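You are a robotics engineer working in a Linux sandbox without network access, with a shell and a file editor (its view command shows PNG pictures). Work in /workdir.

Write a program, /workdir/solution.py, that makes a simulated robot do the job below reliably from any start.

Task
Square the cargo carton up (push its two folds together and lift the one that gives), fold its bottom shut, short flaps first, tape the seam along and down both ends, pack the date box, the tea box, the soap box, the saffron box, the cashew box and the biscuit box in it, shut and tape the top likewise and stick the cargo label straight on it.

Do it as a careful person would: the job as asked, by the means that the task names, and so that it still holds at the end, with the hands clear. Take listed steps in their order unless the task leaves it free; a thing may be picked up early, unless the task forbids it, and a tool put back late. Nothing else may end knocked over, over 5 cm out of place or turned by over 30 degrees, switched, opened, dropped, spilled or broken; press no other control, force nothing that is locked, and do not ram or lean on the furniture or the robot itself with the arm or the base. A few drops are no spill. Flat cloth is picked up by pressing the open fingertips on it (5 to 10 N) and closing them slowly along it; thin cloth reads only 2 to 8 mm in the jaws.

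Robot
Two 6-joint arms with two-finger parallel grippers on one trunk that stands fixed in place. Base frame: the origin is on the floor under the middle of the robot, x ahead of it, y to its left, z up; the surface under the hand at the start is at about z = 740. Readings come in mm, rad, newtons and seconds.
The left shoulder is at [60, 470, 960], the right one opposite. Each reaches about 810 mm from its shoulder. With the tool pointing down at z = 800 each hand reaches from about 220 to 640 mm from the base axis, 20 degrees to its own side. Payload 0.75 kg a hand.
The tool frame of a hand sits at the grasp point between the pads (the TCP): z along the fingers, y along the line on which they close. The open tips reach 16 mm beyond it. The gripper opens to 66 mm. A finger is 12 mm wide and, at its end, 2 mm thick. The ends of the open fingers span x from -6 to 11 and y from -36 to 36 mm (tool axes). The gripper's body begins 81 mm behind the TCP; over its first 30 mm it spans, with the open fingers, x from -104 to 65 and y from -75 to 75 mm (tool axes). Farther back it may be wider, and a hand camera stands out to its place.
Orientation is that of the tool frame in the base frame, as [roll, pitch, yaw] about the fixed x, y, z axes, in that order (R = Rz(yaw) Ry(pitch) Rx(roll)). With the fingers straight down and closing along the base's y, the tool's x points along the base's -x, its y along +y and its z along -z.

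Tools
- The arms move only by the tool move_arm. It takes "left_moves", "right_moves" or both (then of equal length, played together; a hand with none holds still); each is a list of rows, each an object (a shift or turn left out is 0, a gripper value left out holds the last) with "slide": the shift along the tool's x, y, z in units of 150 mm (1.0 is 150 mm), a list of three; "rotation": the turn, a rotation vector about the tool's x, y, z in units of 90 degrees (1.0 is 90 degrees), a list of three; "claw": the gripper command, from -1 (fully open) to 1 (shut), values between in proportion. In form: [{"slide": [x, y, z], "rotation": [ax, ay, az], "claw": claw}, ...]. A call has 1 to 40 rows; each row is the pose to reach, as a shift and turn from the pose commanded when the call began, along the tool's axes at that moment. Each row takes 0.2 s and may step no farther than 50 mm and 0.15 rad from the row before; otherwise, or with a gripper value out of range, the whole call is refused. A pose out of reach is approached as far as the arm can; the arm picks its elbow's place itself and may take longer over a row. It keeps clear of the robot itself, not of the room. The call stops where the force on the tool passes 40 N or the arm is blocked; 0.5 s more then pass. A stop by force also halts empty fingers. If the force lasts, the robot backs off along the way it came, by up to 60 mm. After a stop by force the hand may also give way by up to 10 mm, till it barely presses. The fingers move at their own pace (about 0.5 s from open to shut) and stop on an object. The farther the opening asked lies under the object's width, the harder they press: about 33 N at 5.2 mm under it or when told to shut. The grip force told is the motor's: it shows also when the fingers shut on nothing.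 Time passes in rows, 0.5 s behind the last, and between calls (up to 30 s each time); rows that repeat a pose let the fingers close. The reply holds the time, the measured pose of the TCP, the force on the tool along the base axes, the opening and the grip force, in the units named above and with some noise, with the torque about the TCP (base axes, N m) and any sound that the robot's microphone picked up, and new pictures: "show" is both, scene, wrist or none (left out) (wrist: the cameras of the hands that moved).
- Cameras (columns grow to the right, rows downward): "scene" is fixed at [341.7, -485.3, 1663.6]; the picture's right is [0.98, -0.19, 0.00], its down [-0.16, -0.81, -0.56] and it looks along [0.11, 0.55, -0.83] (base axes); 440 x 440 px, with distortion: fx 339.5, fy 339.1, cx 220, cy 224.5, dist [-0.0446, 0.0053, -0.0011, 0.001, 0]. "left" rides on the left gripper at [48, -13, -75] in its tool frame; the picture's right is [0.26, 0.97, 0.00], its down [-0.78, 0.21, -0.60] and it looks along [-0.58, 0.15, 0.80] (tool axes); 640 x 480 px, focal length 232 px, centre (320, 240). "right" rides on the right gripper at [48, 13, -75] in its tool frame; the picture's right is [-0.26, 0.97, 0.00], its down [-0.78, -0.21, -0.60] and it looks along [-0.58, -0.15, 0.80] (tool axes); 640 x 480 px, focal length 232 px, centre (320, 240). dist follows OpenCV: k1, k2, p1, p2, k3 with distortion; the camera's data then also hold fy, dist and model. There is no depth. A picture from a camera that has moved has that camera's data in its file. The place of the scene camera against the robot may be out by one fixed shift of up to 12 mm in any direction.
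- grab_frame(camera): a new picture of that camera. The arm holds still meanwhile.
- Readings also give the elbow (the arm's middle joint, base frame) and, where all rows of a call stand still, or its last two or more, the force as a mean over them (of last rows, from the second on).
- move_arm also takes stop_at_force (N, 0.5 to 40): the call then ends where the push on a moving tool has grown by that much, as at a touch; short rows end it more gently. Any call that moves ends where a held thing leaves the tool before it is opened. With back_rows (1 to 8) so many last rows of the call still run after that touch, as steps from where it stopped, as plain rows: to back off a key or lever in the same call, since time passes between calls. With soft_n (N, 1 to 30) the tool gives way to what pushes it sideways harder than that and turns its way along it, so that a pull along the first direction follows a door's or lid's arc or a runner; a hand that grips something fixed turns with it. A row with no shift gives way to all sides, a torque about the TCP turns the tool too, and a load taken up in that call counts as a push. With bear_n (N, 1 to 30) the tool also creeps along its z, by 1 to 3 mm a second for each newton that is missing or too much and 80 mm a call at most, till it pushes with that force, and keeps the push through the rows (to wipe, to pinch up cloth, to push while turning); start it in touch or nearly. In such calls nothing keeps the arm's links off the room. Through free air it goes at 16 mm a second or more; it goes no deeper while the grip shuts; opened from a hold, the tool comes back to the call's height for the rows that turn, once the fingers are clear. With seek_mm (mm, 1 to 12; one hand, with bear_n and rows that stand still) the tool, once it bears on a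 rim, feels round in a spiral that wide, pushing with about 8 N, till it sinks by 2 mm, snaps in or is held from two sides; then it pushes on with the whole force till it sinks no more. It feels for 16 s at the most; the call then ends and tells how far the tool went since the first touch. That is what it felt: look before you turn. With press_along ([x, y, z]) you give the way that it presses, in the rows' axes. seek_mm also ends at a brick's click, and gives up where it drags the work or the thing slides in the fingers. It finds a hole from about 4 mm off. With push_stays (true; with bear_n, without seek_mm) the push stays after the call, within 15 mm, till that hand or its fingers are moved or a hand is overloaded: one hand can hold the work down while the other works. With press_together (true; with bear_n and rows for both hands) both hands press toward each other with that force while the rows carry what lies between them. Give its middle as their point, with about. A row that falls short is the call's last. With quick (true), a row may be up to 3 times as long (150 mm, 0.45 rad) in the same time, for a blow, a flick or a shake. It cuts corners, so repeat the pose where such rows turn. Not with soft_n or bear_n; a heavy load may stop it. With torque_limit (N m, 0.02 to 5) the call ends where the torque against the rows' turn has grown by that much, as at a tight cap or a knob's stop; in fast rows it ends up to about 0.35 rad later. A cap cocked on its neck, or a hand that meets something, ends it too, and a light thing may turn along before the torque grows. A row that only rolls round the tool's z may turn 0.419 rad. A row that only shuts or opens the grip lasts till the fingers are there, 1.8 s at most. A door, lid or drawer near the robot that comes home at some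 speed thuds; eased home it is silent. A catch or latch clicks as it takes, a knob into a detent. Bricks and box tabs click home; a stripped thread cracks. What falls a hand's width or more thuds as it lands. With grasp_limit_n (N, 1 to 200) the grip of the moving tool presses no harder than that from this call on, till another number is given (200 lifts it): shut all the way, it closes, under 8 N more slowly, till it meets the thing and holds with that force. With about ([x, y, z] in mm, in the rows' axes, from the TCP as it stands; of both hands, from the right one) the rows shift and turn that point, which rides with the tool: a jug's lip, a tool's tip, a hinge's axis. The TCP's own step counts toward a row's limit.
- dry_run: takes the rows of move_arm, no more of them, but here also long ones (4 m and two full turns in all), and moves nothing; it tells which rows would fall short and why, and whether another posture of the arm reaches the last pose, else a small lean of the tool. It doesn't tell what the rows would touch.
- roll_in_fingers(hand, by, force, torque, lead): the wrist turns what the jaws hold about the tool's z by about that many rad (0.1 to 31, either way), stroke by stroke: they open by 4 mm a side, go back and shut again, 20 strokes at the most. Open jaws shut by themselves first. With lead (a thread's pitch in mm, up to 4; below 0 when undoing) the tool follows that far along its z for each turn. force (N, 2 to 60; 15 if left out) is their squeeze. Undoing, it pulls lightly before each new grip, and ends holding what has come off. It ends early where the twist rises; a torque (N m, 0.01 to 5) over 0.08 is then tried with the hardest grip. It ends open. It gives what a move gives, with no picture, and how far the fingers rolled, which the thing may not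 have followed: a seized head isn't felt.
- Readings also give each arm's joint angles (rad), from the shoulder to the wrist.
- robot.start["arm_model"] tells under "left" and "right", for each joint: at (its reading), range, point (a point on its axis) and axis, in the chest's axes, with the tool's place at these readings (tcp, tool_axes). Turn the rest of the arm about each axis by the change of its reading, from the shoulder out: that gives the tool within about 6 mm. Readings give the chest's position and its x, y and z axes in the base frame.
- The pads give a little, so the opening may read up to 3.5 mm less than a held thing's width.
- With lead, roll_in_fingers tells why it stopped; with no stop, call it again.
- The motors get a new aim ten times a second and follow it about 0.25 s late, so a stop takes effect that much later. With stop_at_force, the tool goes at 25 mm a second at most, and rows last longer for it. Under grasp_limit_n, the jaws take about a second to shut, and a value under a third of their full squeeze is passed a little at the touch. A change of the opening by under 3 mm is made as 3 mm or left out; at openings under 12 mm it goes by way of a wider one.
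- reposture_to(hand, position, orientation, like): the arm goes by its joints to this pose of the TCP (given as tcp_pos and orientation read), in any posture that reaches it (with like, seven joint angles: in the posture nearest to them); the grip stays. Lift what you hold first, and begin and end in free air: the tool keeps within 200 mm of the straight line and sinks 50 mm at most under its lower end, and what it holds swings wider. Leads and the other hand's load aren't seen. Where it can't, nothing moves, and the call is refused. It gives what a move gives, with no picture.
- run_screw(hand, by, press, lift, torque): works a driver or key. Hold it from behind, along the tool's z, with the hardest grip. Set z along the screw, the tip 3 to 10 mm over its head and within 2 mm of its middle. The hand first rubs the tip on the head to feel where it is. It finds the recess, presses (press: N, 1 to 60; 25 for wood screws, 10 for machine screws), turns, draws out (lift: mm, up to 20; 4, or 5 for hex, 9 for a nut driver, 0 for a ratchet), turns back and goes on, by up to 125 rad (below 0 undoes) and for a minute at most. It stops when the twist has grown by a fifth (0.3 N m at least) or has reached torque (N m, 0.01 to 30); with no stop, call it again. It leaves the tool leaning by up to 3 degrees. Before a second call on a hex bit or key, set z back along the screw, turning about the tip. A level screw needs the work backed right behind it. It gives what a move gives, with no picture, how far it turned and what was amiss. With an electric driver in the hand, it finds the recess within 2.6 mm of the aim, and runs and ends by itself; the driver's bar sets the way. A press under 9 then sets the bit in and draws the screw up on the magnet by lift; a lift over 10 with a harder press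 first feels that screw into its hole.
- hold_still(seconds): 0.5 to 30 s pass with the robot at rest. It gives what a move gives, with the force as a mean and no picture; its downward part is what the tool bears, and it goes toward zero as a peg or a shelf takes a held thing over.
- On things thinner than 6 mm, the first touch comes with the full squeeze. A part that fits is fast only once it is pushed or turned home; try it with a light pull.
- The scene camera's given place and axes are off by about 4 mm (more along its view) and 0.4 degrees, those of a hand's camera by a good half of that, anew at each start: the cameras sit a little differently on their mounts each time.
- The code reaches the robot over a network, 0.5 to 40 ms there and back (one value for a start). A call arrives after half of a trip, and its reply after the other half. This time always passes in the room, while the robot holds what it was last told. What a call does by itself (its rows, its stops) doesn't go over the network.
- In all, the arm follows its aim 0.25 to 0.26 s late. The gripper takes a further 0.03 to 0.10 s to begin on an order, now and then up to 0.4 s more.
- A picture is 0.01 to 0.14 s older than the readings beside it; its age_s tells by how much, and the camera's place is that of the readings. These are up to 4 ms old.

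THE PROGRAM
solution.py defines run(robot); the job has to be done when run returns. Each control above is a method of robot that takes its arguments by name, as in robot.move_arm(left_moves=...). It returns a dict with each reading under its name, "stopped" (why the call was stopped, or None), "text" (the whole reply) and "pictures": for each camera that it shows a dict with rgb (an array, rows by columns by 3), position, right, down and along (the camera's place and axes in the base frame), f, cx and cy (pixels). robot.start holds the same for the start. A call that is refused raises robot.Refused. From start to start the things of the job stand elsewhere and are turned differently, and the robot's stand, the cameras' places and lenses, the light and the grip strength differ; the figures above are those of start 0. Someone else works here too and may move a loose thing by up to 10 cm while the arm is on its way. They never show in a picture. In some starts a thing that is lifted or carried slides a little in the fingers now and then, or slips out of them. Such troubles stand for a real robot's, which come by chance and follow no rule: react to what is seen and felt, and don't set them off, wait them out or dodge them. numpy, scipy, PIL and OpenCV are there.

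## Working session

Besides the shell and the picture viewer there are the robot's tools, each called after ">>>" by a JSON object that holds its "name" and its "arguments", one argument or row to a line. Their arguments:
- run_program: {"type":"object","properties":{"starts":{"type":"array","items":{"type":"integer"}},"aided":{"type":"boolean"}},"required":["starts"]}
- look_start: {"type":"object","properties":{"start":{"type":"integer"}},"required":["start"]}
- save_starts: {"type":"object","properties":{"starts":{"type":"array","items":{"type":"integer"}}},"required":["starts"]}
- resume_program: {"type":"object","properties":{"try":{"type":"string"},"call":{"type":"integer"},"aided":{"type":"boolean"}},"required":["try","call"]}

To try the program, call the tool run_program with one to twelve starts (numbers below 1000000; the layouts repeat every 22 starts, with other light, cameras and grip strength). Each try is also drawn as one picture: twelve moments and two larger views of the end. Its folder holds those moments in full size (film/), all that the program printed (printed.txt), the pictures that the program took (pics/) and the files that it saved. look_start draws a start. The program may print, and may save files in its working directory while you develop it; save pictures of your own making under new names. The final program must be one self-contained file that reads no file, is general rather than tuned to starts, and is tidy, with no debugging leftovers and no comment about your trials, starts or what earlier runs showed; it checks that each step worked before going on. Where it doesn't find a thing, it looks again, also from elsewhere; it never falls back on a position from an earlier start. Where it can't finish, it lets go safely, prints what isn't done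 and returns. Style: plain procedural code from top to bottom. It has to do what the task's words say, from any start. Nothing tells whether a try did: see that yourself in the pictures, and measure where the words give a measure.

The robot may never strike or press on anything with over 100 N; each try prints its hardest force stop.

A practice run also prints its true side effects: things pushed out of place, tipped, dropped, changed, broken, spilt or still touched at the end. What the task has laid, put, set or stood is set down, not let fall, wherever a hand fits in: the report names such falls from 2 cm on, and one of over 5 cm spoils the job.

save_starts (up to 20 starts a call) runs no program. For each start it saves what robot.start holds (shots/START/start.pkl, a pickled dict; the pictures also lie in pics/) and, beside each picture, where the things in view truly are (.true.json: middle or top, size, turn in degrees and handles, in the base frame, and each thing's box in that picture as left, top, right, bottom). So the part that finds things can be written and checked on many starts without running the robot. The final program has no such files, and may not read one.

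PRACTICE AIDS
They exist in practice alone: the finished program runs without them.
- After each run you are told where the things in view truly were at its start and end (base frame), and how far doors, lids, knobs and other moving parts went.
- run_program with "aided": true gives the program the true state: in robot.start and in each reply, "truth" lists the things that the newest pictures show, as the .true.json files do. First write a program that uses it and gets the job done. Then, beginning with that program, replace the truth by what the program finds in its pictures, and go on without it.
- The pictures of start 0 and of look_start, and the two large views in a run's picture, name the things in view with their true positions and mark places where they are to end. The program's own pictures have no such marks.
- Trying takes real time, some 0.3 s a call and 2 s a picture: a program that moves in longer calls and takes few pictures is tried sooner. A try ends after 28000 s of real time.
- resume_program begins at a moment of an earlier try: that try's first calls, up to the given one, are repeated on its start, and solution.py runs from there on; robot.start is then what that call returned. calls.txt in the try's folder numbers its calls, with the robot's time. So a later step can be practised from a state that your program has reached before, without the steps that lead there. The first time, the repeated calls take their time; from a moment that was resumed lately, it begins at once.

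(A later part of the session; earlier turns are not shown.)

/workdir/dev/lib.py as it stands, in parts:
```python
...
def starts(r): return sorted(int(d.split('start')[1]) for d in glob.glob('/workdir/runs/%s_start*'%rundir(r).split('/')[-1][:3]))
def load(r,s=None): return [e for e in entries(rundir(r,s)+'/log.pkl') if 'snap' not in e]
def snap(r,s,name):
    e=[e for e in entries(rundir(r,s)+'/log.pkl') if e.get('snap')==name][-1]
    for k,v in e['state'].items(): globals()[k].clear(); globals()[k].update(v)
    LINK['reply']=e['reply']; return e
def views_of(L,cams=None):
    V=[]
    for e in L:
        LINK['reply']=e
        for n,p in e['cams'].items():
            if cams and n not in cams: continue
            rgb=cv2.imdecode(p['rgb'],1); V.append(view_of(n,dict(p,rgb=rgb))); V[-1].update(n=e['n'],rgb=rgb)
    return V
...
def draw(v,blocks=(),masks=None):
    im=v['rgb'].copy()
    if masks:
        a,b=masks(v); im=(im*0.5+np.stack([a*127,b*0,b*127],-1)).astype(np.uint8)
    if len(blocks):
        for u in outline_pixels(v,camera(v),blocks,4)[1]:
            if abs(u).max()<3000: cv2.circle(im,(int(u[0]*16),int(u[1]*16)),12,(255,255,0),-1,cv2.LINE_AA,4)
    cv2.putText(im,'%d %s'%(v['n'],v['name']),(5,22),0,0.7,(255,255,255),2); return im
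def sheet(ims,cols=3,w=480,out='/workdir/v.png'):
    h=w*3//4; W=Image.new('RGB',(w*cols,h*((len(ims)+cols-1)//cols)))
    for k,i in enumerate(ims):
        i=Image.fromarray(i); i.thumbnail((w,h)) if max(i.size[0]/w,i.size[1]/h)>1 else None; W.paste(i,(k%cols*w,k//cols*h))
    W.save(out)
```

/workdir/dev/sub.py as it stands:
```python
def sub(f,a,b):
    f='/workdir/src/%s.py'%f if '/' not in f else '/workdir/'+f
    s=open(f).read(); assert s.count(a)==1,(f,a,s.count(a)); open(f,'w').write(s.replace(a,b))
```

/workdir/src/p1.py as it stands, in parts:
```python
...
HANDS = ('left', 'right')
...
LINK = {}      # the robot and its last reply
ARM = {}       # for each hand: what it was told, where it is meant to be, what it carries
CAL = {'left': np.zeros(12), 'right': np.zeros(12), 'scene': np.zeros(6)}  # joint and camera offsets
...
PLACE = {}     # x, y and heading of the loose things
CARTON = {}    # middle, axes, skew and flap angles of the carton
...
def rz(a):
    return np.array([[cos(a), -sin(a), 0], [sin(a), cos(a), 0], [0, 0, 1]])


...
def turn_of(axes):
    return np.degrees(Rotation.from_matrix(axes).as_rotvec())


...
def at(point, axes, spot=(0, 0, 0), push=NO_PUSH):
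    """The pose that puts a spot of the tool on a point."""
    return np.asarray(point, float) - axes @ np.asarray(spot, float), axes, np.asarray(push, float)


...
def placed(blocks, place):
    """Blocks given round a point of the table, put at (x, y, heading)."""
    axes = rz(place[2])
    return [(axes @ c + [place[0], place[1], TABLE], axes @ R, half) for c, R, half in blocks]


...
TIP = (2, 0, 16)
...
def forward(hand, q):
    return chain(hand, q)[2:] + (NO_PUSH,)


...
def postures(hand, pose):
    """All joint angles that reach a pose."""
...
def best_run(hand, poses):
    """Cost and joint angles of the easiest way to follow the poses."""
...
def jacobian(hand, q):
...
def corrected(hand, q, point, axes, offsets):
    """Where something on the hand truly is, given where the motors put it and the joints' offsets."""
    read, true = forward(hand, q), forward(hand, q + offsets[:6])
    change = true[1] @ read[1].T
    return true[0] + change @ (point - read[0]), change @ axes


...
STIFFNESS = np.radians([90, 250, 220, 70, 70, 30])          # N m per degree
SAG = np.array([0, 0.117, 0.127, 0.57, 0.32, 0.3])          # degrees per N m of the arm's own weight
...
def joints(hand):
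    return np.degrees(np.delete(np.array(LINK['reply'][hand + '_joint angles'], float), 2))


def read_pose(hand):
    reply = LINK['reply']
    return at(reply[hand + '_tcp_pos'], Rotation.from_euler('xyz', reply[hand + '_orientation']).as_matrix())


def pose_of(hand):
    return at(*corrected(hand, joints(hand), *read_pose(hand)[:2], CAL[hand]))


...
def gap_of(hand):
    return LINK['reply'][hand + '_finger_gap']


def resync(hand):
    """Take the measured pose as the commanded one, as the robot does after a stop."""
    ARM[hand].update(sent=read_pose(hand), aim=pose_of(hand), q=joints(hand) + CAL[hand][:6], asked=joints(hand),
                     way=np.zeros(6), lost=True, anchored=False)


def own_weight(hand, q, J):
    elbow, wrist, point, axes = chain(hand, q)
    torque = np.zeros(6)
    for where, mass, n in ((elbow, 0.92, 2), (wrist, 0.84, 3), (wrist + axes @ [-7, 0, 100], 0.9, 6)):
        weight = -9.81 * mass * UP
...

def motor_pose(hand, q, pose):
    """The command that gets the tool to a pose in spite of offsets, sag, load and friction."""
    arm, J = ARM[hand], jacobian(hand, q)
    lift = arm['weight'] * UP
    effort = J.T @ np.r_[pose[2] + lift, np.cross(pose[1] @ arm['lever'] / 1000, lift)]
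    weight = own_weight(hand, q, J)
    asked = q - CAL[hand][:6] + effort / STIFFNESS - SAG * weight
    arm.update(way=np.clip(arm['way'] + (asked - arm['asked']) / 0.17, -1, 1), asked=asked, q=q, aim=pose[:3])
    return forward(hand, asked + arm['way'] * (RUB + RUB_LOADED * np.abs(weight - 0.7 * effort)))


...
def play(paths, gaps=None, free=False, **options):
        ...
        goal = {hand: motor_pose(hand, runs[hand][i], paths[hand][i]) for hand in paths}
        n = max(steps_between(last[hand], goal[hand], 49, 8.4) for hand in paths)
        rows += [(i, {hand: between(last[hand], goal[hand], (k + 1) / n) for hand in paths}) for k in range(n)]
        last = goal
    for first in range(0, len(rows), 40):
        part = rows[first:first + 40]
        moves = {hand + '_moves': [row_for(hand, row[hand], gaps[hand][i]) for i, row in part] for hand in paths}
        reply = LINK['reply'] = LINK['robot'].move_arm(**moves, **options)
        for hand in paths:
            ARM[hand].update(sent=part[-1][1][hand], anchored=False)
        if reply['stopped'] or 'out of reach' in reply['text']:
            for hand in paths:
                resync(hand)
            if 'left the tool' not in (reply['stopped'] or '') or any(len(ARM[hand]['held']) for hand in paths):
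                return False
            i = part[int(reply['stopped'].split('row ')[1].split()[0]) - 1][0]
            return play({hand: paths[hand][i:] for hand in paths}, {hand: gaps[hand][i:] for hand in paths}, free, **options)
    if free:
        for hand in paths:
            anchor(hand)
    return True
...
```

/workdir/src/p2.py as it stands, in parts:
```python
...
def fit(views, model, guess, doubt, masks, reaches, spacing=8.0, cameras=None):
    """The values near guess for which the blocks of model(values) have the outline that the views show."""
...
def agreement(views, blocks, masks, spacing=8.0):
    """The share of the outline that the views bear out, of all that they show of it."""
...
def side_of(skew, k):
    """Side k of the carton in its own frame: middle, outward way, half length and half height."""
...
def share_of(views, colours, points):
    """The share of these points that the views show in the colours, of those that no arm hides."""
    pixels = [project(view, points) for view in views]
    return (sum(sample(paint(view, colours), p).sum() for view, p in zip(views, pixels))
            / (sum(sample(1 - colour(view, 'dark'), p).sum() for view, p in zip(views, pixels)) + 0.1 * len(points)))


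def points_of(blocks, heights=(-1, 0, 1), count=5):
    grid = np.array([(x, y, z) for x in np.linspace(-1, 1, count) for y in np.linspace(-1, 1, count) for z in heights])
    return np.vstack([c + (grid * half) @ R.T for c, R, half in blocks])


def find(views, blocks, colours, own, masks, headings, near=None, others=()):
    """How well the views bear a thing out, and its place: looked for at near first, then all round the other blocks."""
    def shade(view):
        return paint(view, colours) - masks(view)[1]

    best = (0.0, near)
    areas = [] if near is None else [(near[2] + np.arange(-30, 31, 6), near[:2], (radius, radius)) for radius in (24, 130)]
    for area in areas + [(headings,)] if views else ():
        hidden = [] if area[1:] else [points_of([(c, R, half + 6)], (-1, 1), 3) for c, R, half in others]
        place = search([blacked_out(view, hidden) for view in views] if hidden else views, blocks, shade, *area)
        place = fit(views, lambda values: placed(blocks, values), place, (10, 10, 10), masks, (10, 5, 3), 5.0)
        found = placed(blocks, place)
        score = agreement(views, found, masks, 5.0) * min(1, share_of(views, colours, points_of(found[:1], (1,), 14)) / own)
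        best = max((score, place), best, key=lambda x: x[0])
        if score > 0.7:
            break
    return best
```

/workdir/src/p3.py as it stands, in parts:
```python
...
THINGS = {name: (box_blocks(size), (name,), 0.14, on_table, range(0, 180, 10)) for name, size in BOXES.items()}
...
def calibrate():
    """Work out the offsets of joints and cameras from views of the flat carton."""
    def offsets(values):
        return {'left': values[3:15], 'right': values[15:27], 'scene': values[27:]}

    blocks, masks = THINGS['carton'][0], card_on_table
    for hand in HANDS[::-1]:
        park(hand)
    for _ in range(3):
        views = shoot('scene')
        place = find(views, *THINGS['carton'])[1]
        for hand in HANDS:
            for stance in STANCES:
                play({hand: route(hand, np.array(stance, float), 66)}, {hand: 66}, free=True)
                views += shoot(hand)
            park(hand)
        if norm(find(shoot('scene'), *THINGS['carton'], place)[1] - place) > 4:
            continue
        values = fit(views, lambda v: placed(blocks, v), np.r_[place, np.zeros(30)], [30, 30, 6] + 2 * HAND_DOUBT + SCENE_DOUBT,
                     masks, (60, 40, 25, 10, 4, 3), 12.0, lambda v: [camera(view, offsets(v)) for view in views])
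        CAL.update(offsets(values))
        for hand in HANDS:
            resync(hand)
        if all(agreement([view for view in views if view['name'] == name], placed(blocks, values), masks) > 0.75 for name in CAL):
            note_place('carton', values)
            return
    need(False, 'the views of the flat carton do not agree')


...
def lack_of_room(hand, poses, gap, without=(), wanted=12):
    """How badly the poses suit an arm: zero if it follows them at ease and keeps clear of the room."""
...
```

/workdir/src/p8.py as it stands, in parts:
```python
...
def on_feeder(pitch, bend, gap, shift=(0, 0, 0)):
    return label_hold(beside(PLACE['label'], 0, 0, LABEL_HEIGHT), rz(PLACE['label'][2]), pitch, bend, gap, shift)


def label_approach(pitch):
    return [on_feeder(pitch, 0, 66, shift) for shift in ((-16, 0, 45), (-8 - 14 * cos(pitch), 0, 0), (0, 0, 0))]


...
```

```bash
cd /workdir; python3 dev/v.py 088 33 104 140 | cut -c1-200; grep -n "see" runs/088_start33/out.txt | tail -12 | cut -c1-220
```

```text
104 travel:465 R(-2 1 -2) F(-6 -5 -3) g36 C=(341 -101 876) y-34 t90 w=85
108 fold_short_flaps:1259 L(-0 1 -0) F(0 0 1) g36 R(0 -0 0) F(1 1 2) g36
109 fold_short_flaps:1260 L(-1 -0 -0) F(-0 -0 1) g36 R(0 0 1) F(7 4 1) g36
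110 fold_short_flaps:1265 L(-1 -1 -0) F(-1 2 -0) g36 R(1 0 1) F(6 3 2) g36
111 fold_short_flaps:1268 L(-0 2 -7) F(2 -1 5) g0 R(1 -1 -4) F(0 2 6) g0 C=(344 -100 876) y-35 t90 rb=106 lb=111 w=88 fb=-2 bb=-2
112 trap_short_flaps:1275 L(0 1 -2) F(0 0 -1) g44 rb=107 lb=57
113 travel:465 L(-1 -1 -1) F(-1 0 1) g44 rb=110
117 trap_short_flaps:1279 L(-0 -2 0) F(1 -2 1) g44
118 trap_short_flaps:1280 L(1 1 -2) F(2 -2 8) g44 rb=111 lb=108
119 trap_short_flaps:1284 L(-0 -0 3) F(-2 1 5) g12 C=(344 -102 876) y-35 t90 rb=109 lb=102 bb=32
120 trap_short_flaps:1284 L(-0 -0 3) F(-0 2 9) g11 lb=93 bb=33
121 fold_second_long_flap:1291 R(-4 4 12) F(4 3 1) g0 lb=89 fb=-1 bb=34 rb=88 bt=-1
122 fold_second_long_flap:1295 R(-3 2 10) F(2 3 1) g0
126 fold_second_long_flap:1297 R(-2 1 4) F(1 0 2) g66
127 fold_second_long_flap:1300 L(-1 -1 3) F(-4 6 11) g10 R(-0 -0 0) F(-3 -5 -0) g66 C=(345 -106 876) y-36 t90 fb=2
128 fold_second_long_flap:1302 L(-3 -8 1) F(-0 3 1) g11 R(-19 -30 54) F(-1 -1 4) g66 C=(348 -107 876) y-36 t90 fb=20 bt=0
129 fold_second_long_flap:1302 L(-5 -10 1) F(-1 4 2) g11 R(-15 -25 55) F(-1 -2 4) g66 C=(347 -109 876) y-36 t90 fb=26 lb=88 bb=33 bt=-1
130 fold_second_long_flap:1302 L(-6 -12 2) F(0 4 1) g11 R(-9 -17 48) F(-0 -2 2) g66 C=(345 -111 876) y-36 t90 fb=38 lb=89 bt=-2
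131 fold_second_long_flap:1302 L(1 -3 6) F(2 -2 -1) g15 R(5 3 31) F(-2 -7 34) g64 C=(352 -102 876) y-36 t90 fb=57 bb=16 rb=87 bt=7
132 fold_second_long_flap:1304 R(1 1 9) F(0 1 -2) g66 C=(351 -101 876) y-38 t90 lb=86 fb=31 w=89 bt=2 rb=84
133 fold_second_long_flap:1295 R(-0 1 8) F(1 2 0) g66
137 fold_second_long_flap:1297 R(2 -0 0) F(0 -0 2) g66
138 fold_second_long_flap:1300 L(-4 -6 5) F(0 2 1) g11 R(-1 0 -0) F(-0 2 0) g66 C=(361 -112 876) y-36 t90 w=90 bb=31 fb=25 bt=0
139 fold_second_long_flap:1300 L(-4 -6 4) F(-1 -1 8) g11 R(1 2 8) F(-1 -1 -2) g66 bb=32
140 fold_second_long_flap:1302 L(-10 -14 2) F(-1 2 2) g11 R(-23 -32 65) F(-1 1 1) g66 C=(360 -113 876) y-36 t90 bt=-1
5:69 see open_tube [475.5   4.9 745.2] 90 skew 89 [] moved 2 err [ 1.1 -0.3 -0.2] 0.0 true wall [2.0] tilt 0 
6:87 see open_tube [472.5  20.3 828.5] 90 skew -2 [] moved 85 err [ 0.2  2.5 -0.2] 0.2 true wall [91.8] tilt 0 
8:92 see carry_by_flap [475.3  16.  828.4] 89 skew -3 [] moved 5 err [ 2.9 -4.  -0.2] -0.5 true wall [91.8] tilt 0 
9:102 see carry_by_flap [393.8 -29.5 876.8] 146 skew 7 [ 0  0  2 -1] moved 12 err [-2.4  4.8  0.8] -0.1 true wall [84.9] tilt 90 
11:107 see fold_short_flaps [394.4 -33.4 876.8] 147 skew 7 [ 0  2  3 -2] moved 4 err [-0.6 -0.2  0.8] 0.6 true wall [84.9] tilt 90 
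12:116 see trap_short_flaps [394.4 -26.1 876.8] 146 skew 3 [51 -3 95  0] moved 7 err [-0.   3.3  0.8] 0.9 true wall [87.7] tilt 90 lb57 rb110
14:125 see fold_second_long_flap [398.3 -30.9 876.8] 144 skew 2 [90 -5 90 38] moved 6 err [3.5 0.8 0.8] -0.7 true wall [87.7] tilt 90 bb34 lb89 rb88
18:136 see fold_second_long_flap [406.8 -30.5 876.8] 141 skew -1 [90 30 90 22] moved 9 err [3.2 1.7 0.8] -1.4 true wall [89.1] tilt 90 bb16 fb31 lb86 rb84
22:147 see fold_second_long_flap [421.9 -29.8 876.8] 144 skew 1 [90 33 90 20] moved 15 err [ 2.7 -2.5  0.8] 0.0 true wall [89.2] tilt 90 bb16 fb31 lb86 rb87
```

```bash
cd /workdir; cat > /tmp/t.py <<'EOF'
exec(open('/workdir/dev/lib.py').read())
L=load('088',32); e=[e for e in L if e['n']==439][0]; CAL.update(e['cal'])
V=views_of([e for e in L if 437<=e['n']<=439 and e['call']=='grab_frame'])
B=THINGS['gun'][0]; ims=[]
for pl in ([537.7,-489.4,71.9],):
    p=fit(V, lambda v: placed(B,v), pl,(10,10,10),red_on_rest,(10,5,3),5.0); print(p,agreement(V,placed(B,p),red_on_rest,5.0),share_of(V,('red',),points_of(placed(B,p)[:1],(1,),14)))
    ims+=[draw(v,placed(B,p),None) for v in V]+[draw(V[1],placed(B,p),red_on_rest)]
p=[537.,-490.4,-107.4]; print(agreement(V,placed(B,p),red_on_rest,5.0))
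print(find(V,*THINGS['gun'],np.array([537.7,-489.4,71.9])))
sheet(ims,3,560)
EOF
python3 /tmp/t.py
```

```text
[ 538.2 -487.5   72. ] 0.70361096 0.74951
0.86832815
(np.float32(0.87029916), array([ 537. , -490.4,  252.6]))
```

View /workdir/v.png

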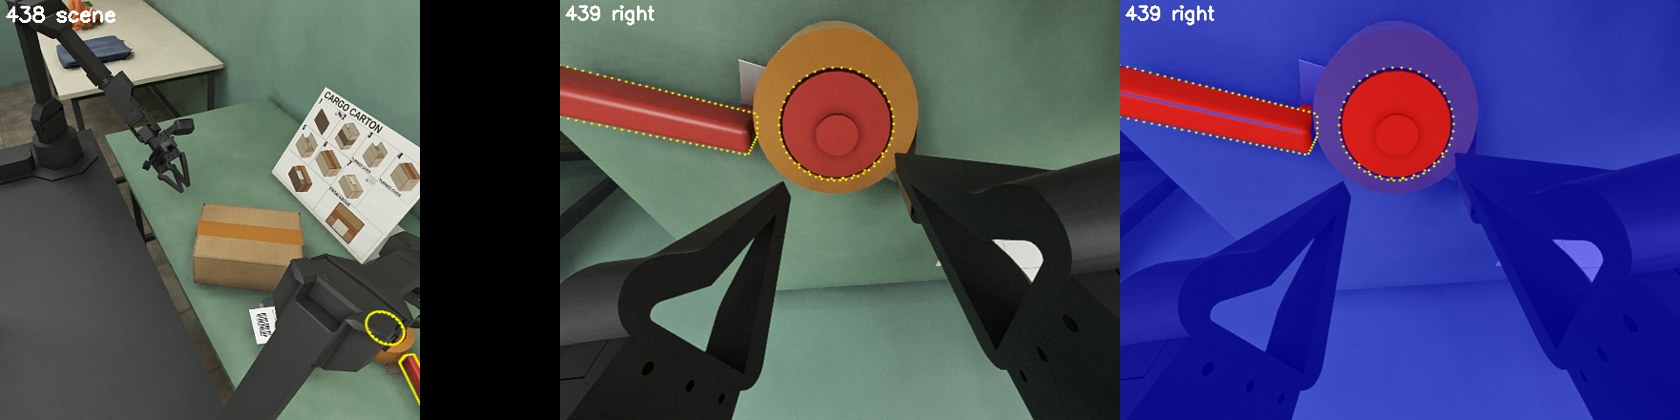

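```bash
cd /workdir; cat > /tmp/t.py <<'EOF'
exec(open('/workdir/dev/lib.py').read())
f=lambda v:'(%s)'%' '.join('%.0f'%x for x in v)
for s in starts('088'):
    L=load('088',s)
    for st in ('shut1','shut2'):
        E=[e for e in L if e['stage']==st]; 
        if not E: continue
        T={}; o=[]; g=snap('088',s,'end')['H']['gauge']
        for e in E:
            T.update({t['name']:t for t in e.get('truth',[])}); tag=e['tag'].split('/')[-1]
            if e['call']=='move_arm' and tag in('trap_short_flaps:1284','fold_second_long_flap:1297','fold_second_long_flap:1302'):
                CAL.update(e['cal']); LINK['reply']=e; CARTON.update(e['carton']); w='bottom' if st=='shut1' else 'top'
                ang={k[0]:T.get('cargo carton %s %s flap'%(k,w),{}).get('now',np.nan) for k in ('front','back','left','right')}
                c=T['cargo carton']; wl=min([(np.array(c['centre'])-g-CARTON['middle']-CARTON['axes']@side_of(0,i)[0])@CARTON['axes'] for i in (1,3)],key=norm)
                o.append('%s%s f%.0f b%.0f c%s g%.0f/%.0f Fr%s'%(tag[-2:],'!'*bool(e['stopped']),ang['f'],ang['b'],f(wl[:2]),e['left_finger_gap'],e['left_finger_force'],f(np.array(e['right_wrist_force'])@CARTON['axes']) if tag[-2:]=='02' else ''))
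        print(s,st,' | '.join(o[:7]))
EOF
python3 /tmp/t.py | cut -c1-330
```

```text
12 shut1 84 f-1 b38 c(2 5) g9/0 Fr | 97 f-1 b38 c(-1 4) g9/0 Fr | 02 f90 b19 c(-2 5) g14/0 Fr(-1 2 20)
12 shut2 84 f38 b-1 c(3 2) g9/0 Fr | 97 f39 b-2 c(4 -0) g9/0 Fr | 02 f21 b90 c(1 -1) g15/0 Fr(-2 9 24)
19 shut1 84 f-2 b35 c(5 1) g10/0 Fr | 97 f-2 b33 c(5 1) g11/3 Fr | 02 f90 b15 c(0 1) g17/1 Fr(-2 0 18)
19 shut2 84 f39 b-1 c(4 -0) g8/0 Fr | 97 f39 b-1 c(5 -4) g8/0 Fr | 02 f21 b90 c(3 -2) g15/0 Fr(-1 10 23)
22 shut1 84 f-1 b38 c(2 1) g9/0 Fr | 97 f-1 b38 c(1 3) g9/0 Fr | 02 f90 b20 c(0 6) g16/0 Fr(-1 -1 20)
22 shut2 84 f38 b-0 c(2 2) g9/0 Fr | 97 f39 b-0 c(1 -3) g8/0 Fr | 02 f20 b90 c(-1 -1) g16/0 Fr(-1 7 22)
27 shut1 84 f-2 b37 c(6 4) g10/0 Fr | 97 f-2 b37 c(8 3) g10/0 Fr | 02 f90 b20 c(8 10) g15/1 Fr(-1 -1 19)
27 shut2 84 f38 b-1 c(4 3) g8/0 Fr | 97 f39 b-1 c(6 3) g8/0 Fr | 02 f20 b90 c(5 4) g15/0 Fr(-1 11 23)
28 shut1 84 f-1 b37 c(1 4) g9/0 Fr | 97 f-1 b37 c(2 5) g9/0 Fr | 02 f90 b20 c(2 8) g15/0 Fr(-1 2 20)
28 shut2 84 f38 b-0 c(4 1) g9/0 Fr | 97 f38 b-0 c(3 2) g9/0 Fr | 02 f20 b90 c(3 3) g15/0 Fr(-1 8 21)
29 shut1 84 f-1 b34 c(0 1) g12/0 Fr | 97 f-1 b36 c(1 2) g10/0 Fr | 02 f90 b18 c(-1 3) g15/0 Fr(-1 1 19)
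29 shut2 84 f38 b-1 c(2 -2) g9/0 Fr | 97 f38 b-1 c(3 1) g9/0 Fr | 02 f19 b90 c(0 -1) g16/0 Fr(-2 5 20)
32 shut1 84 f-1 b37 c(1 4) g9/0 Fr | 97 f-1 b37 c(3 1) g9/0 Fr | 02 f90 b19 c(1 6) g16/0 Fr(-1 2 21)
32 shut2 84 f39 b-1 c(1 -3) g8/0 Fr | 97 f40 b-1 c(3 -2) g8/0 Fr | 02 f21 b90 c(0 -2) g15/0 Fr(-1 6 19)
33 shut1 84! f-2 b32 c(1 4) g12/5 Fr | 84 f-2 b33 c(1 4) g11/4 Fr | 97 f-1 b34 c(5 3) g10/3 Fr | 02! f20 b34 c(-1 4) g11/3 Fr(0 1 4) | 02! f26 b33 c(-2 7) g11/3 Fr(-1 2 4) | 02! f38 b33 c(-1 9) g11/3 Fr(-1 1 2) | 02 f57 b16 c(-2 -2) g15/0 Fr(-3 7 34)
35 shut1 84 f-1 b35 c(1 3) g10/0 Fr | 97 f-1 b35 c(1 7) g10/0 Fr | 02 f90 b17 c(-3 6) g15/0 Fr(-1 1 18)
35 shut2 84 f39 b-1 c(3 1) g8/0 Fr | 97 f39 b-1 c(6 6) g8/0 Fr | 02 f20 b90 c(6 3) g17/1 Fr(-0 5 22)
37 shut1 84! f-1 b29 c(-0 6) g12/2 Fr | 84 f-1 b34 c(0 4) g10/3 Fr | 97 f-1 b35 c(6 4) g10/3 Fr | 02 f90 b18 c(-1 7) g15/0 Fr(-2 3 20)
37 shut2 84 f38 b-1 c(2 5) g8/0 Fr | 97 f39 b-1 c(3 4) g8/0 Fr | 02 f20 b90 c(-1 2) g16/0 Fr(-1 11 24)
38 shut1 84 f-1 b37 c(6 4) g10/0 Fr | 97 f-1 b37 c(3 4) g10/0 Fr | 02 f90 b19 c(1 8) g15/0 Fr(-1 0 18)
38 shut2 84 f37 b-1 c(3 0) g10/0 Fr | 97 f37 b-1 c(3 1) g10/0 Fr | 02 f20 b90 c(3 4) g17/0 Fr(-3 7 21)
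39 shut1 84 f-2 b37 c(2 2) g9/0 Fr | 97 f-2 b37 c(6 -1) g9/0 Fr | 02 f90 b20 c(3 5) g15/0 Fr(-0 1 19)
39 shut2 84 f38 b-1 c(2 -1) g9/0 Fr | 97 f38 b-1 c(4 -1) g9/0 Fr | 02 f20 b90 c(3 2) g15/0 Fr(-3 11 24)
```

```bash
cd /workdir; cat > /tmp/t.py <<'EOF'
exec(open('/workdir/dev/lib.py').read())
f=lambda v:'(%s)'%' '.join('%.0f'%x for x in v)
for s,rng in ((33,range(126,133)),(35,range(120,132))):
    L=load('088',s); g=snap('088',s,'end')['H']['gauge']; T={}
    for e in L:
        T.update({t['name']:t for t in e.get('truth',[])})
        if e['n'] in rng and e['call']=='move_arm':
            CAL.update(e['cal']); LINK['reply']=e; CARTON.update(e['carton']); c=T['cargo carton']; R=rz(c['yaw']+180)
            mid=np.array(c['centre'])-g-R@side_of(0,1)[0]; top=mid+[0,0,52.5]
            o=[]
            for h in HANDS:
                p,A,_=pose_of(h); gp=gap_of(h); a=e['aim'][h]
                o.append('%s tips %s %s aim %s'%(h[0],*[f((p+A@[2,s_*gp/2,16]-top)@R) for s_ in (1,-1)],f((a[0]+a[1]@[2,gp/2,16]-top)@R)))
            print(s,e['n'],e['tag'].split(':')[-1],e['stopped'] and e['stopped'][:18],*o,'fb %.0f'%T['cargo carton front bottom flap']['now'], f(np.array(e['right_wrist_force'])@R))
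print([e['text'] for e in load('088',33) if e['n']==130][0][:700])
EOF
python3 /tmp/t.py
```

```text
33 126 1297 None l tips (90 -82 -3) (90 -89 4) aim (89 -83 -6) r tips (83 101 65) (84 156 28) aim (80 101 61) fb -1 (-1 -1 2)
33 127 1300 None l tips (88 -83 -4) (88 -90 4) aim (87 -85 -6) r tips (84 88 61) (83 143 24) aim (83 88 61) fb 2 (-1 5 -0)
33 128 1302 stopped in row 6 ( l tips (89 -83 -3) (89 -91 5) aim (90 -86 -5) r tips (84 68 57) (84 123 20) aim (87 32 0) fb 20 (0 1 4)
33 129 1302 stopped in row 4 ( l tips (89 -83 -3) (89 -90 5) aim (91 -89 -5) r tips (84 59 59) (84 113 21) aim (87 30 0) fb 26 (-1 2 4)
33 130 1302 stopped in row 5 ( l tips (88 -84 -3) (88 -91 5) aim (90 -91 -5) r tips (84 46 51) (84 100 14) aim (87 27 0) fb 38 (-1 1 2)
33 131 1302 None l tips (88 -76 -0) (88 -90 5) aim (91 -78 -6) r tips (85 34 33) (85 88 -2) aim (87 39 -0) fb 57 (-3 7 34)
33 132 1304 None l tips (93 -74 -0) (94 -88 5) aim (95 -74 -6) r tips (84 60 83) (82 115 45) aim (84 62 73) fb 31 (-0 -1 -2)
35 120 1284 None l tips (86 -84 -3) (86 -90 5) aim (86 -84 -6) r tips (-83 -9 -20) (-83 -9 -20) aim (-79 -11 -11) fb -1 (1 0 4)
35 121 1291 None l tips (85 -84 -3) (85 -91 5) aim (85 -84 -6) r tips (-41 59 112) (-41 59 112) aim (-41 60 112) fb -1 (-1 -4 1)
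35 122 1295 None l tips (85 -85 -3) (85 -92 5) aim (86 -85 -6) r tips (83 126 97) (83 126 97) aim (84 126 97) fb -1 (-1 -3 1)
35 126 1297 None l tips (85 -85 -2) (85 -91 5) aim (86 -85 -6) r tips (84 95 60) (86 149 24) aim (84 95 60) fb -1 (0 -1 1)
35 127 1300 None l tips (85 -84 -2) (85 -90 5) aim (83 -86 -6) r tips (86 88 60) (88 142 23) aim (85 87 60) fb 1 (-1 4 -1)
35 128 1302 None l tips (83 -86 -4) (82 -100 2) aim (83 -90 -6) r tips (85 30 -4) (87 87 -36) aim (85 25 0) fb 90 (-1 1 18)
35 129 1312 None l tips (150 -63 59) (148 -94 72) aim (151 -61 59) r tips (85 29 -4) (87 87 -36) aim (85 25 0) fb 90 (-0 2 18)
35 130 465 None l tips (122 -32 271) (122 -32 271) aim (69 -92 66) r tips (85 30 -4) (87 87 -36) aim (85 26 0) fb 90 (0 1 18)
35 131 465 None l tips (69 -91 66) (69 -91 66) aim (69 -92 66) r tips (85 30 -4) (87 87 -36) aim (85 26 0) fb 90 (-0 1 18)
clock: 263.0
left_tcp_pos: [360.0, 87.2, 938.0]
left_orientation: [-2.192, -0.475, -1.208]
left_wrist_force: [0.0, 3.5, 1.2]
left_moment: [-0.19, 0.06, -0.15]
left_finger_gap: 10.6
left_finger_force: 3.0
left_joint angles: [1.251, 0.384, 0.0, 1.808, -1.237, 1.059, -2.122]
left_elbow: [113.1, 310.8, 1216.0]
right_tcp_pos: [282.6, -61.0, 973.6]
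right_orientation: [2.502, -0.305, 2.726]
right_wrist_force: [-0.2, -1.5, 2.5]
right_moment: [0.11, -0.03, 0.01]
right_finger_gap: 65.9
right_finger_force: 0.1
right_joint angles: [0.909, 0.084, 0.0, 1.927, 0.677, 0.651, 0.977]
right_elbow: [112.0, -404.1, 1253.9]
left joints allow a turn about the tool's z of: [0.873, -5.061]
right joints allow a turn 
```

```bash
cd /workdir; cat > /tmp/t.py <<'EOF'
exec(open('/workdir/dev/lib.py').read())
f=lambda v:'(%s)'%' '.join('%.0f'%x for x in v)
for r in ('085','086','088'):
  for s in starts(r):
    L=load(r,s)
    for i,e in enumerate(L):
        if e.get('stopped') or 'out of reach' in e.get('text',''):
            o=[]
            for h in HANDS:
                nx=[x for x in L[i+1:i+30] if h in x['moved']]
                if not nx: continue
                x=nx[0]; CAL.update(x['cal']); LINK['reply']=x
                still=L[i+1]; dz=np.array(still[h+'_tcp_pos'])-e[h+'_tcp_pos'] if h not in still['moved'] else None
                dp=np.array(e[h+'_tcp_pos'])-L[i-1][h+'_tcp_pos'] if h not in e['moved'] else None
                o.append('%s%s: in call %s after %s; next +%d miss %s'%(h[0],'*'*(h in e['moved']),dp is not None and f(dp),dz is not None and f(dz),x['n']-e['n'],f(pose_of(h)[0]-x['aim'][h][0])))
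            print(r,s,e['n'],e['tag'].split('/')[-1][:16],(e.get('stopped') or 'OOR')[15:30],' || '.join(o))
print([e['stopped'] for e in load('088',33) if e['n']==130][0]); print([e['text'] for e in load('088',33) if e['n']==130][0][700:])
EOF
python3 /tmp/t.py | cut -c1-220
```

```text
085 1 397 travel:461 27 (right hand) l: in call (-0 1 -2) after False; next +1 miss (1 -3 12) || r*: in call False after (0 0 0); next +4 miss (10 2 20)
085 3 139 trap_short_flaps 13 (left hand): l*: in call False after False; next +1 miss (1 -1 3) || r: in call (-0 1 1) after (-0 0 0); next +2 miss (-5 4 14)
085 3 148 fold_second_long 7 (left hand):  l*: in call False after False; next +1 miss (-3 -10 2) || r*: in call False after False; next +1 miss (-10 -21 59)
085 3 149 fold_second_long 4 (left hand):  l*: in call False after False; next +1 miss (1 0 5) || r*: in call False after False; next +1 miss (8 8 35)
085 3 469 take_label:1674  l: in call (-0 0 -0) after (-0 0 -0); next +5 miss (2 -1 1) || r*: in call False after False; next +1 miss (-0 -0 0)
085 4 331 travel:461  l*: in call False after False; next +1 miss (2 -4 18) || r: in call (1 0 2) after (0 -0 1); next +2 miss (-0 3 0)
085 4 376 take_gun:1375 4 (right hand): l: in call (0 0 0) after (-0 0 0); next +19 miss (-7 1 -8) || r*: in call False after False; next +1 miss (3 2 20)
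085 4 441 travel:461  l: in call (-0 1 -1) after (-0 0 -0); next +9 miss (1 1 0) || r*: in call False after False; next +1 miss (-1 -1 9)
085 9 232 travel:461 6 (left hand):  l*: in call False after (0 0 0); next +2 miss (4 -1 6)
085 9 310 take_box:1603 4 (left hand):  l*: in call False after False; next +1 miss (5 -2 9)
085 9 370 fold_short_flaps 2 (right hand): l*: in call False after False; next +1 miss (1 -1 12) || r*: in call False after False; next +1 miss (-3 11 10)
086 7 121 trap_short_flaps 13 (left hand): l*: in call False after False; next +1 miss (-1 0 1) || r: in call (-0 1 1) after (-0 0 0); next +2 miss (-4 6 14)
086 7 150 take_gun:1388 5 (right hand): l: in call (-0 -0 1) after (0 0 0); next +14 miss (0 1 -8) || r*: in call False after (0 0 0); next +2 miss (5 -0 12)
086 7 277 take_box:1610  l*: in call False after False; next +1 miss (1 1 0)
086 10 353 take_box:1620  l*: in call False after False; next +1 miss (-10 -1 -12)
086 15 327 take_box:1616 6 (left hand):  l*: in call False after False; next +1 miss (5 1 9)
086 19 121 trap_short_flaps 13 (left hand): l*: in call False after False; next +1 miss (0 0 2) || r: in call (-1 1 1) after (-0 0 0); next +2 miss (-7 7 14)
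086 19 138 fold_second_long 31 (right hand) l*: in call False after (0 -0 -0); next +7 miss (-0 -3 4) || r*: in call False after False; next +1 miss (1 0 7)
086 19 146 fold_second_long 31 (right hand) l*: in call False after (-0 -0 0); next +2 miss (2 -3 8) || r*: in call False after False; next +1 miss (1 1 6)
088 19 122 fold_second_long 1 (left hand):  l: in call (-1 -1 1) after (0 -1 1); next +7 miss (-1 3 2) || r*: in call False after False; next +1 miss (-2 1 11)
088 28 148 take_gun:1397 2 (right hand): l: in call (0 0 0) after (0 0 0); next +13 miss (-4 -1 -5) || r*: in call False after (0 0 0); next +2 miss (5 -1 11)
088 28 430 put_gun_down:141 5 (right hand): l: in call (-0 0 0) after (-0 0 -0); next +6 miss (-2 -1 -2) || r*: in call False after False; next +1 miss (6 0 9)
088 29 340 travel:465  l*: in call False after False; next +1 miss (4 -3 18) || r: in call (1 -0 2) after (0 0 1); next +2 miss (-2 1 -0)
088 33 119 trap_short_flaps 13 (left hand): l*: in call False after False; next +1 miss (-0 -0 3) || r: in call (-0 1 1) after (-0 0 0); next +2 miss (-4 4 12)
088 33 128 fold_second_long 6 (left hand):  l*: in call False after False; next +1 miss (-5 -10 1) || r*: in call False after False; next +1 miss (-15 -25 55)
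088 33 129 fold_second_long 4 (left hand):  l*: in call False after False; next +1 miss (-6 -12 2) || r*: in call False after False; next +1 miss (-9 -17 48)
088 33 130 fold_second_long 5 (left hand):  l*: in call False after False; next +1 miss (1 -3 6) || r*: in call False after False; next +1 miss (5 3 31)
088 33 138 fold_second_long 5 (left hand):  l*: in call False after False; next +1 miss (-4 -6 4) || r*: in call False after False; next +1 miss (1 2 8)
088 33 140 fold_second_long 4 (left hand):  l*: in call False after False; next +1 miss (-14 -18 2) || r*: in call False after False; next +1 miss (-14 -25 60)
088 33 141 fold_second_long 4 (left hand):  l*: in call False after False; next +1 miss (1 -3 6) || r*: in call False after False; next +1 miss (7 4 35)
088 33 150 fold_second_long 6 (left hand):  l*: in call False after False; next +1 miss (0 -3 6) || r*: in call False after False; next +1 miss (3 4 35)
088 37 121 trap_short_flaps 12 (left hand): l*: in call False after False; next +1 miss (2 0 4) || r: in call (-0 1 0) after (-0 0 0); next +2 miss (-4 7 10)
stopped in row 5 (left hand): the held thing left the tool; the commanded pose is now the measured one
about the tool's z of: [2.094, -4.014]
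chest position: [-0.0, -0.1, 960.0]
chest axes: [[1.0, 0.0, 0.0001], [0.0, 1.0, 0.0], [-0.0001, 0.0, 1.0]]
stopped in row 5 (left hand): the held thing left the tool; the commanded pose is now the measured one
```

```bash
cd /workdir; cat > /tmp/t.py <<'EOF'
exec(open('/workdir/dev/lib.py').read())
f=lambda v:'(%s)'%' '.join('%.0f'%x for x in v)
ARM.update({h:{'pivot':TIP} for h in HANDS})
for r in ('085','086','088'):
  for s in starts(r):
    L=load(r,s)
    for i,e in enumerate(L):
        if e.get('stopped') or 'out of reach' in e.get('text',''):
            o=[]
            for h in e['moved']:
                nx=[x for x in L[i+1:i+30] if h in x['moved']]
                if not nx or not e.get('stopped') and h+' hand out of reach' not in e['text']: continue
                x=nx[0]; CAL.update(x['cal']); LINK['reply']=x; miss=pose_of(h)[0]-x['aim'][h][0]; rot=turn_of(pose_of(h)[1]@x['aim'][h][1].T)
                LINK['reply']=e; q=joints(h); J=jacobian(h,q); W=np.r_[e[h+'_wrist_force'],e[h+'_moment']]
                a=forward(h,q-SAG*own_weight(h,q,J)); b=forward(h,q-SAG*own_weight(h,q,J)-J.T@W/STIFFNESS); p=forward(h,q)
                o.append('%s F%s sag %s with F %s rot %s| miss %s rot %s'%(h[0],f(W[:3]),f(a[0]-p[0]),f(b[0]-p[0]),f(turn_of(b[1]@p[1].T)),f(miss),f(rot)))
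            if 'second' not in e['tag'] and 'trap' not in e['tag'] or r=='088' and e['n']<131: print(r,s,e['n'],e['tag'].split('/')[-1][:12],(e.get('stopped') or 'OOR')[:3],' || '.join(o))
EOF
python3 /tmp/t.py | cut -c1-220
```

```text
085 1 397 travel:461 sto r F(0 -0 -2) sag (-0 0 18) with F (-1 2 22) rot (1 -2 0)| miss (10 2 20) rot (1 -2 -0)
085 3 469 take_label:1 OOR r F(-0 0 0) sag (2 4 4) with F (2 4 4) rot (1 -1 0)| miss (-0 -0 0) rot (0 -0 -0)
085 4 331 travel:461 OOR l F(-0 -0 -1) sag (1 -3 9) with F (2 -3 11) rot (-1 -1 0)| miss (2 -4 18) rot (-2 -1 0)
085 4 376 take_gun:137 sto r F(-1 1 0) sag (6 -1 15) with F (8 -4 15) rot (-0 -2 -1)| miss (3 2 20) rot (0 -3 -0)
085 4 441 travel:461 OOR r F(3 2 -2) sag (2 3 11) with F (-0 4 12) rot (1 -1 0)| miss (-1 -1 9) rot (1 -1 0)
085 9 232 travel:461 sto l F(0 0 1) sag (3 -1 11) with F (3 -2 11) rot (-0 -1 -0)| miss (4 -1 6) rot (-1 -1 0)
085 9 310 take_box:160 sto l F(1 -0 -1) sag (6 -3 11) with F (6 -2 12) rot (-1 -2 -0)| miss (5 -2 9) rot (-1 -1 0)
085 9 370 fold_short_f sto l F(3 -3 -1) sag (2 -4 13) with F (-1 -3 12) rot (-1 -0 -0)| miss (1 -1 12) rot (-1 -0 0) || r F(-5 -3 -1) sag (2 2 17) with F (8 2 22) rot (2 -3 -1)| miss (-3 11 10) rot (1 -0 1)
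086 7 150 take_gun:138 sto r F(0 0 -2) sag (5 -0 12) with F (6 0 15) rot (0 -2 -0)| miss (5 -0 12) rot (0 -1 -0)
086 7 277 take_box:161 OOR l F(3 1 5) sag (4 1 2) with F (1 0 1) rot (0 -1 1)| miss (1 1 0) rot (0 -0 0)
086 10 353 take_box:162 OOR l F(2 -0 2) sag (5 -0 8) with F (3 0 5) rot (0 -1 -0)| miss (-10 -1 -12) rot (-0 -1 -0)
086 15 327 take_box:161 sto l F(1 -0 -1) sag (5 -0 10) with F (5 1 10) rot (0 -1 0)| miss (5 1 9) rot (0 -1 -0)
088 19 122 fold_second_ sto r F(2 2 3) sag (2 2 17) with F (-0 0 11) rot (0 -1 0)| miss (-2 1 11) rot (1 -1 0)
088 28 148 take_gun:139 sto r F(-0 1 -1) sag (6 -0 12) with F (7 -3 13) rot (-0 -2 -0)| miss (5 -1 11) rot (-0 -1 -0)
088 28 430 put_gun_down sto r F(1 -1 1) sag (5 -0 12) with F (4 1 10) rot (-0 -1 0)| miss (6 0 9) rot (0 -1 -0)
088 29 340 travel:465 OOR l F(1 1 -2) sag (1 -3 9) with F (-0 -6 12) rot (-2 -1 -1)| miss (4 -3 18) rot (-2 -1 -0)
088 33 119 trap_short_f sto l F(-2 1 5) sag (1 -3 11) with F (3 -1 6) rot (-1 -0 -0)| miss (-0 -0 3) rot (-1 0 0)
088 33 128 fold_second_ sto l F(-0 3 1) sag (1 -3 12) with F (-1 -7 12) rot (-1 -1 -1)| miss (-5 -10 1) rot (20 -15 -0) || r F(-1 -1 4) sag (2 2 11) with F (1 1 6) rot (1 -0 -0)| miss (-15 -25 55) rot (4 -3 -1)
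088 33 129 fold_second_ sto l F(-1 4 2) sag (1 -3 12) with F (-1 -6 10) rot (-1 -1 -1)| miss (-6 -12 2) rot (20 -15 -1) || r F(-1 -2 4) sag (2 2 11) with F (-0 2 6) rot (1 -1 0)| miss (-9 -17 48) rot (4 -3 -1)
088 33 130 fold_second_ sto l F(0 4 1) sag (1 -3 12) with F (-2 -8 11) rot (-1 -1 -1)| miss (1 -3 6) rot (-1 -0 -1) || r F(-0 -2 2) sag (2 3 11) with F (0 2 8) rot (1 -1 0)| miss (5 3 31) rot (3 -2 -1)
088 37 121 trap_short_f sto l F(-0 1 3) sag (1 -3 12) with F (1 -3 8) rot (-1 -1 -0)| miss (2 0 4) rot (-1 -0 1)
```

```bash
cd /workdir; cat > /tmp/e1.py <<'EOF'
exec(open('/workdir/dev/sub.py').read())
sub('p1','''def resync(hand):
    """Take the measured pose as the commanded one, as the robot does after a stop."""
    ARM[hand].update(sent=read_pose(hand), aim=pose_of(hand), q=joints(hand) + CAL[hand][:6], asked=joints(hand),
                     way=np.zeros(6), lost=True, anchored=False)


''','')
sub('p1','''def motor_pose(hand, q, pose):''','''def resync(hand):
    """Go on from where the hand is, and tell the commanded pose from the load on its motors."""
    q, reply = joints(hand), LINK['reply']
    J = jacobian(hand, q)
    give = SAG * own_weight(hand, q, J) + J.T @ np.r_[reply[hand + '_wrist_force'], reply[hand + '_moment']] / STIFFNESS
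    ARM[hand].update(sent=at(*corrected(hand, q, *read_pose(hand)[:2], -give)), aim=pose_of(hand), q=q + CAL[hand][:6], asked=q - give,
                     way=np.zeros(6), lost=True, anchored=False)


def motor_pose(hand, q, pose):''')
sub('p1','''            for hand in paths:
                resync(hand)
            if 'left the tool' not in (reply['stopped'] or '') or any(len(ARM[hand]['held']) for hand in paths):
                return False
''','''            for hand in HANDS:
                if hand in paths:
                    resync(hand)
                elif reply['stopped']:
                    ARM[hand]['sent'] = read_pose(hand)
            if 'left the tool' not in (reply['stopped'] or '') or any(len(ARM[hand]['held']) for hand in paths):
                return False
''')
sub('p2',"min(1, share_of(views, colours, points_of(found[:1], (1,), 14)) / own)","min(1, *[share_of(views, colours, points_of([b], (1,), 14)) / own for b in found[:2]])")
EOF
python3 /tmp/e1.py
cat > /tmp/t.py <<'EOF'
exec(open('/workdir/dev/lib.py').read())
snap('088',38,'label'); print(PLACE['label'])
for p in range(45,81,5):
    P=label_approach(p)+[on_feeder(p,p,16),on_feeder(p,p,0,(14,0,70)),on_feeder(p,p,0,(14,0,150))]
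    print(p,lack_of_room('right', label_approach(p)[:2] + [on_feeder(p, p, 16)], 66, ('label',), 16),[len(postures('right',x)) for x in P],[postures('right',x)[0].round() for x in (P[0],P[-2],P[-1]) if postures('right',x)])
EOF
python3 /tmp/t.py; python3 - <<'EOF'
import pickle,numpy as np
L=pickle.load(open('/workdir/dev/layouts.pkl','rb'))
print([(s,np.round(L[s]['label']).astype(int).tolist()) for s in range(20)])
print([(s,np.round(L[s]['gun']).astype(int).tolist()) for s in range(20)])
EOF
```

```text
[ 317.3 -314.9   14.1]
45 10.295027004430967 [2, 2, 2, 2, 2, 2] [array([  56.,  -23.,  164.,  -86.,   28., -152.]), array([  51.,  -27.,  159.,  -71.,   27., -173.]), array([ 51., -39., 148., -41.,  40., 152.])]
50 4.8138231586843006 [2, 2, 2, 2, 2, 2] [array([  52.,  -23.,  161.,  -72.,   25., -169.]), array([ 48., -27., 155., -53.,  26., 167.]), array([ 48., -37., 144., -32.,  43., 141.])]
55 0.0 [2, 2, 2, 2, 2, 2] [array([ 48., -22., 158., -55.,  23., 172.]), array([ 45., -25., 151., -38.,  28., 150.]), array([ 45., -35., 140., -24.,  46., 133.])]
60 0.6547849604379792 [2, 2, 2, 2, 2, 2] [array([ 45., -20., 155., -39.,  24., 154.]), array([ 42., -24., 147., -26.,  32., 137.]), array([ 42., -32., 136., -18.,  50., 126.])]
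65 0.8797797592947987 [2, 2, 2, 2, 2, 2] [array([ 42., -18., 152., -27.,  27., 140.]), array([ 39., -21., 143., -18.,  37., 128.]), array([ 39., -29., 132., -13.,  54., 121.])]
70 0.0 [2, 2, 2, 2, 2, 2] [array([ 40., -16., 149., -17.,  30., 130.]), array([ 37., -19., 139., -12.,  41., 121.]), array([ 37., -25., 128.,  -9.,  59., 117.])]
75 0.0 [2, 2, 2, 2, 2, 1] [array([ 38., -13., 145., -11.,  34., 122.]), array([ 35., -16., 135.,  -7.,  47., 116.]), array([ 35., -22., 124.,  -6.,  64., 113.])]
80 0.0 [1, 2, 2, 1, 1, 1] [array([ 36., -10., 142.,  -6.,  39., 116.]), array([ 34., -13., 131.,  -4.,  52., 112.]), array([ 34., -18., 120.,  -4.,  69., 111.])]
[(0, [360, -310, 25]), (1, [371, -295, 30]), (2, [302, -287, -29]), (3, [270, -265, 0]), (4, [320, -265, 0]), (5, [411, -323, 25]), (6, [270, -265, 0]), (7, [270, -265, 0]), (8, [370, -265, 0]), (9, [370, -265, 0]), (10, [356, -259, -18]), (11, [298, -289, 19]), (12, [321, -319, 30]), (13, [370, -265, 0]), (14, [312, -309, 23]), (15, [270, -265, 0]), (16, [303, -315, 14]), (17, [370, -265, 0]), (18, [292, -286, -11]), (19, [377, -334, -5])]
[(0, [741, -480, 92]), (1, [605, -450, 65]), (2, [610, -474, 65]), (3, [524, -466, 80]), (4, [591, -488, 81]), (5, [712, -451, 82]), (6, [524, -466, 80]), (7, [524, -466, 80]), (8, [624, -466, 80]), (9, [624, -466, 80]), (10, [639, -463, 100]), (11, [593, -466, 68]), (12, [593, -499, 103]), (13, [624, -466, 80]), (14, [525, -413, 74]), (15, [524, -466, 80]), (16, [523, -466, 70]), (17, [624, -466, 80]), (18, [540, -484, 88]), (19, [639, -545, 80])]
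```

```bash
cd /workdir; tail -8 runs/088_start38/out.txt | cut -c1-200; cat > /tmp/t.py <<'EOF'
exec(open('/workdir/dev/lib.py').read())
snap('088',38,'label'); print(PLACE['label']); print([(e['n'],e['tag']) for e in load('088',38) if 452<=e['n']<=458])
for p in (55,60,70):
    P=label_approach(p)+[on_feeder(p,p,0,(14,0,150))]
    print(p,best_run('right',P)[0]); 
    for x in P: print('   ',[q.round() for q in postures('right',x)])
EOF
python3 /tmp/t.py
```

```text
438 roll [175 -20  75] [175   0 -23] F [ 1  0 -6]  
441 !! tape_seam/put_gun_down/travel:465 None heard: snap
455 see tape_holds [398.6 -42.6 792.5] 148 skew -1 [90 90 90 90] moved 2 err [-1.9  2.4  0.5] 0.3 true wall [89.5] tilt 90 bb90 ft90 bt90 lt90 rt90
456 tape True [0.82, 0.0, 0.91, 0.91, 0.28, 0.91, 0.91, 0.9, 0.9, 0.91, 0.91, 0.11, 0.91, 0.91]
456 == home 958 s
456 == label 958 s
456 NEED come_over/travel/need:1856 a pose is out of the right arm's reach
462 == end 975 s, cpu 56
[ 317.3 -314.9   14.1]
[(452, 'tape_holds/tape_holds/look:583'), (453, 'tape_holds/see_carton/see_carton:985'), (454, 'tape_holds/see_carton/see_carton:985'), (455, 'tape_holds/see_carton/see_carton:985'), (456, 'tape_seam/tape_holds/tape_holds:1484'), (457, 'let_go:1790'), (458, 'let_go:1791')]
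55 inf
    [array([ 48., -22., 158., -55.,  23., 172.]), array([ 48., -22., 158., 125., -23.,  -8.])]
    [array([  48.,   -9.,  161.,  -98.,   19., -143.]), array([ 48.,  -9., 161.,  82., -19.,  37.])]
    [array([  45.,   -6.,  159., -100.,   18., -143.]), array([ 45.,  -6., 159.,  80., -18.,  37.])]
    [array([ 45., -35., 140., -24.,  46., 133.]), array([ 45., -35., 140., 156., -46., -47.])]
60 11.608328316626938
    [array([ 45., -20., 155., -39.,  24., 154.]), array([ 45., -20., 155., 141., -24., -26.])]
    [array([  45.,   -8.,  158.,  -76.,   15., -167.]), array([ 45.,  -8., 158., 104., -15.,  13.])]
    [array([  43.,   -6.,  156.,  -76.,   14., -170.]), array([ 43.,  -6., 156., 104., -14.,  10.])]
    [array([ 42., -32., 136., -18.,  50., 126.]), array([ 42., -32., 136., 162., -50., -54.])]
70 5.139710267188883
    [array([ 40., -16., 149., -17.,  30., 130.]), array([ 40., -16., 149., 163., -30., -50.])]
    [array([ 40.,  -5., 151., -29.,  18., 141.]), array([ 40.,  -5., 151., 151., -18., -39.])]
    [array([ 38.,  -4., 149., -27.,  18., 138.]), array([ 38.,  -4., 149., 153., -18., -42.])]
    [array([ 37., -25., 128.,  -9.,  59., 117.]), array([ 37., -25., 128., 171., -59., -63.])]
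```

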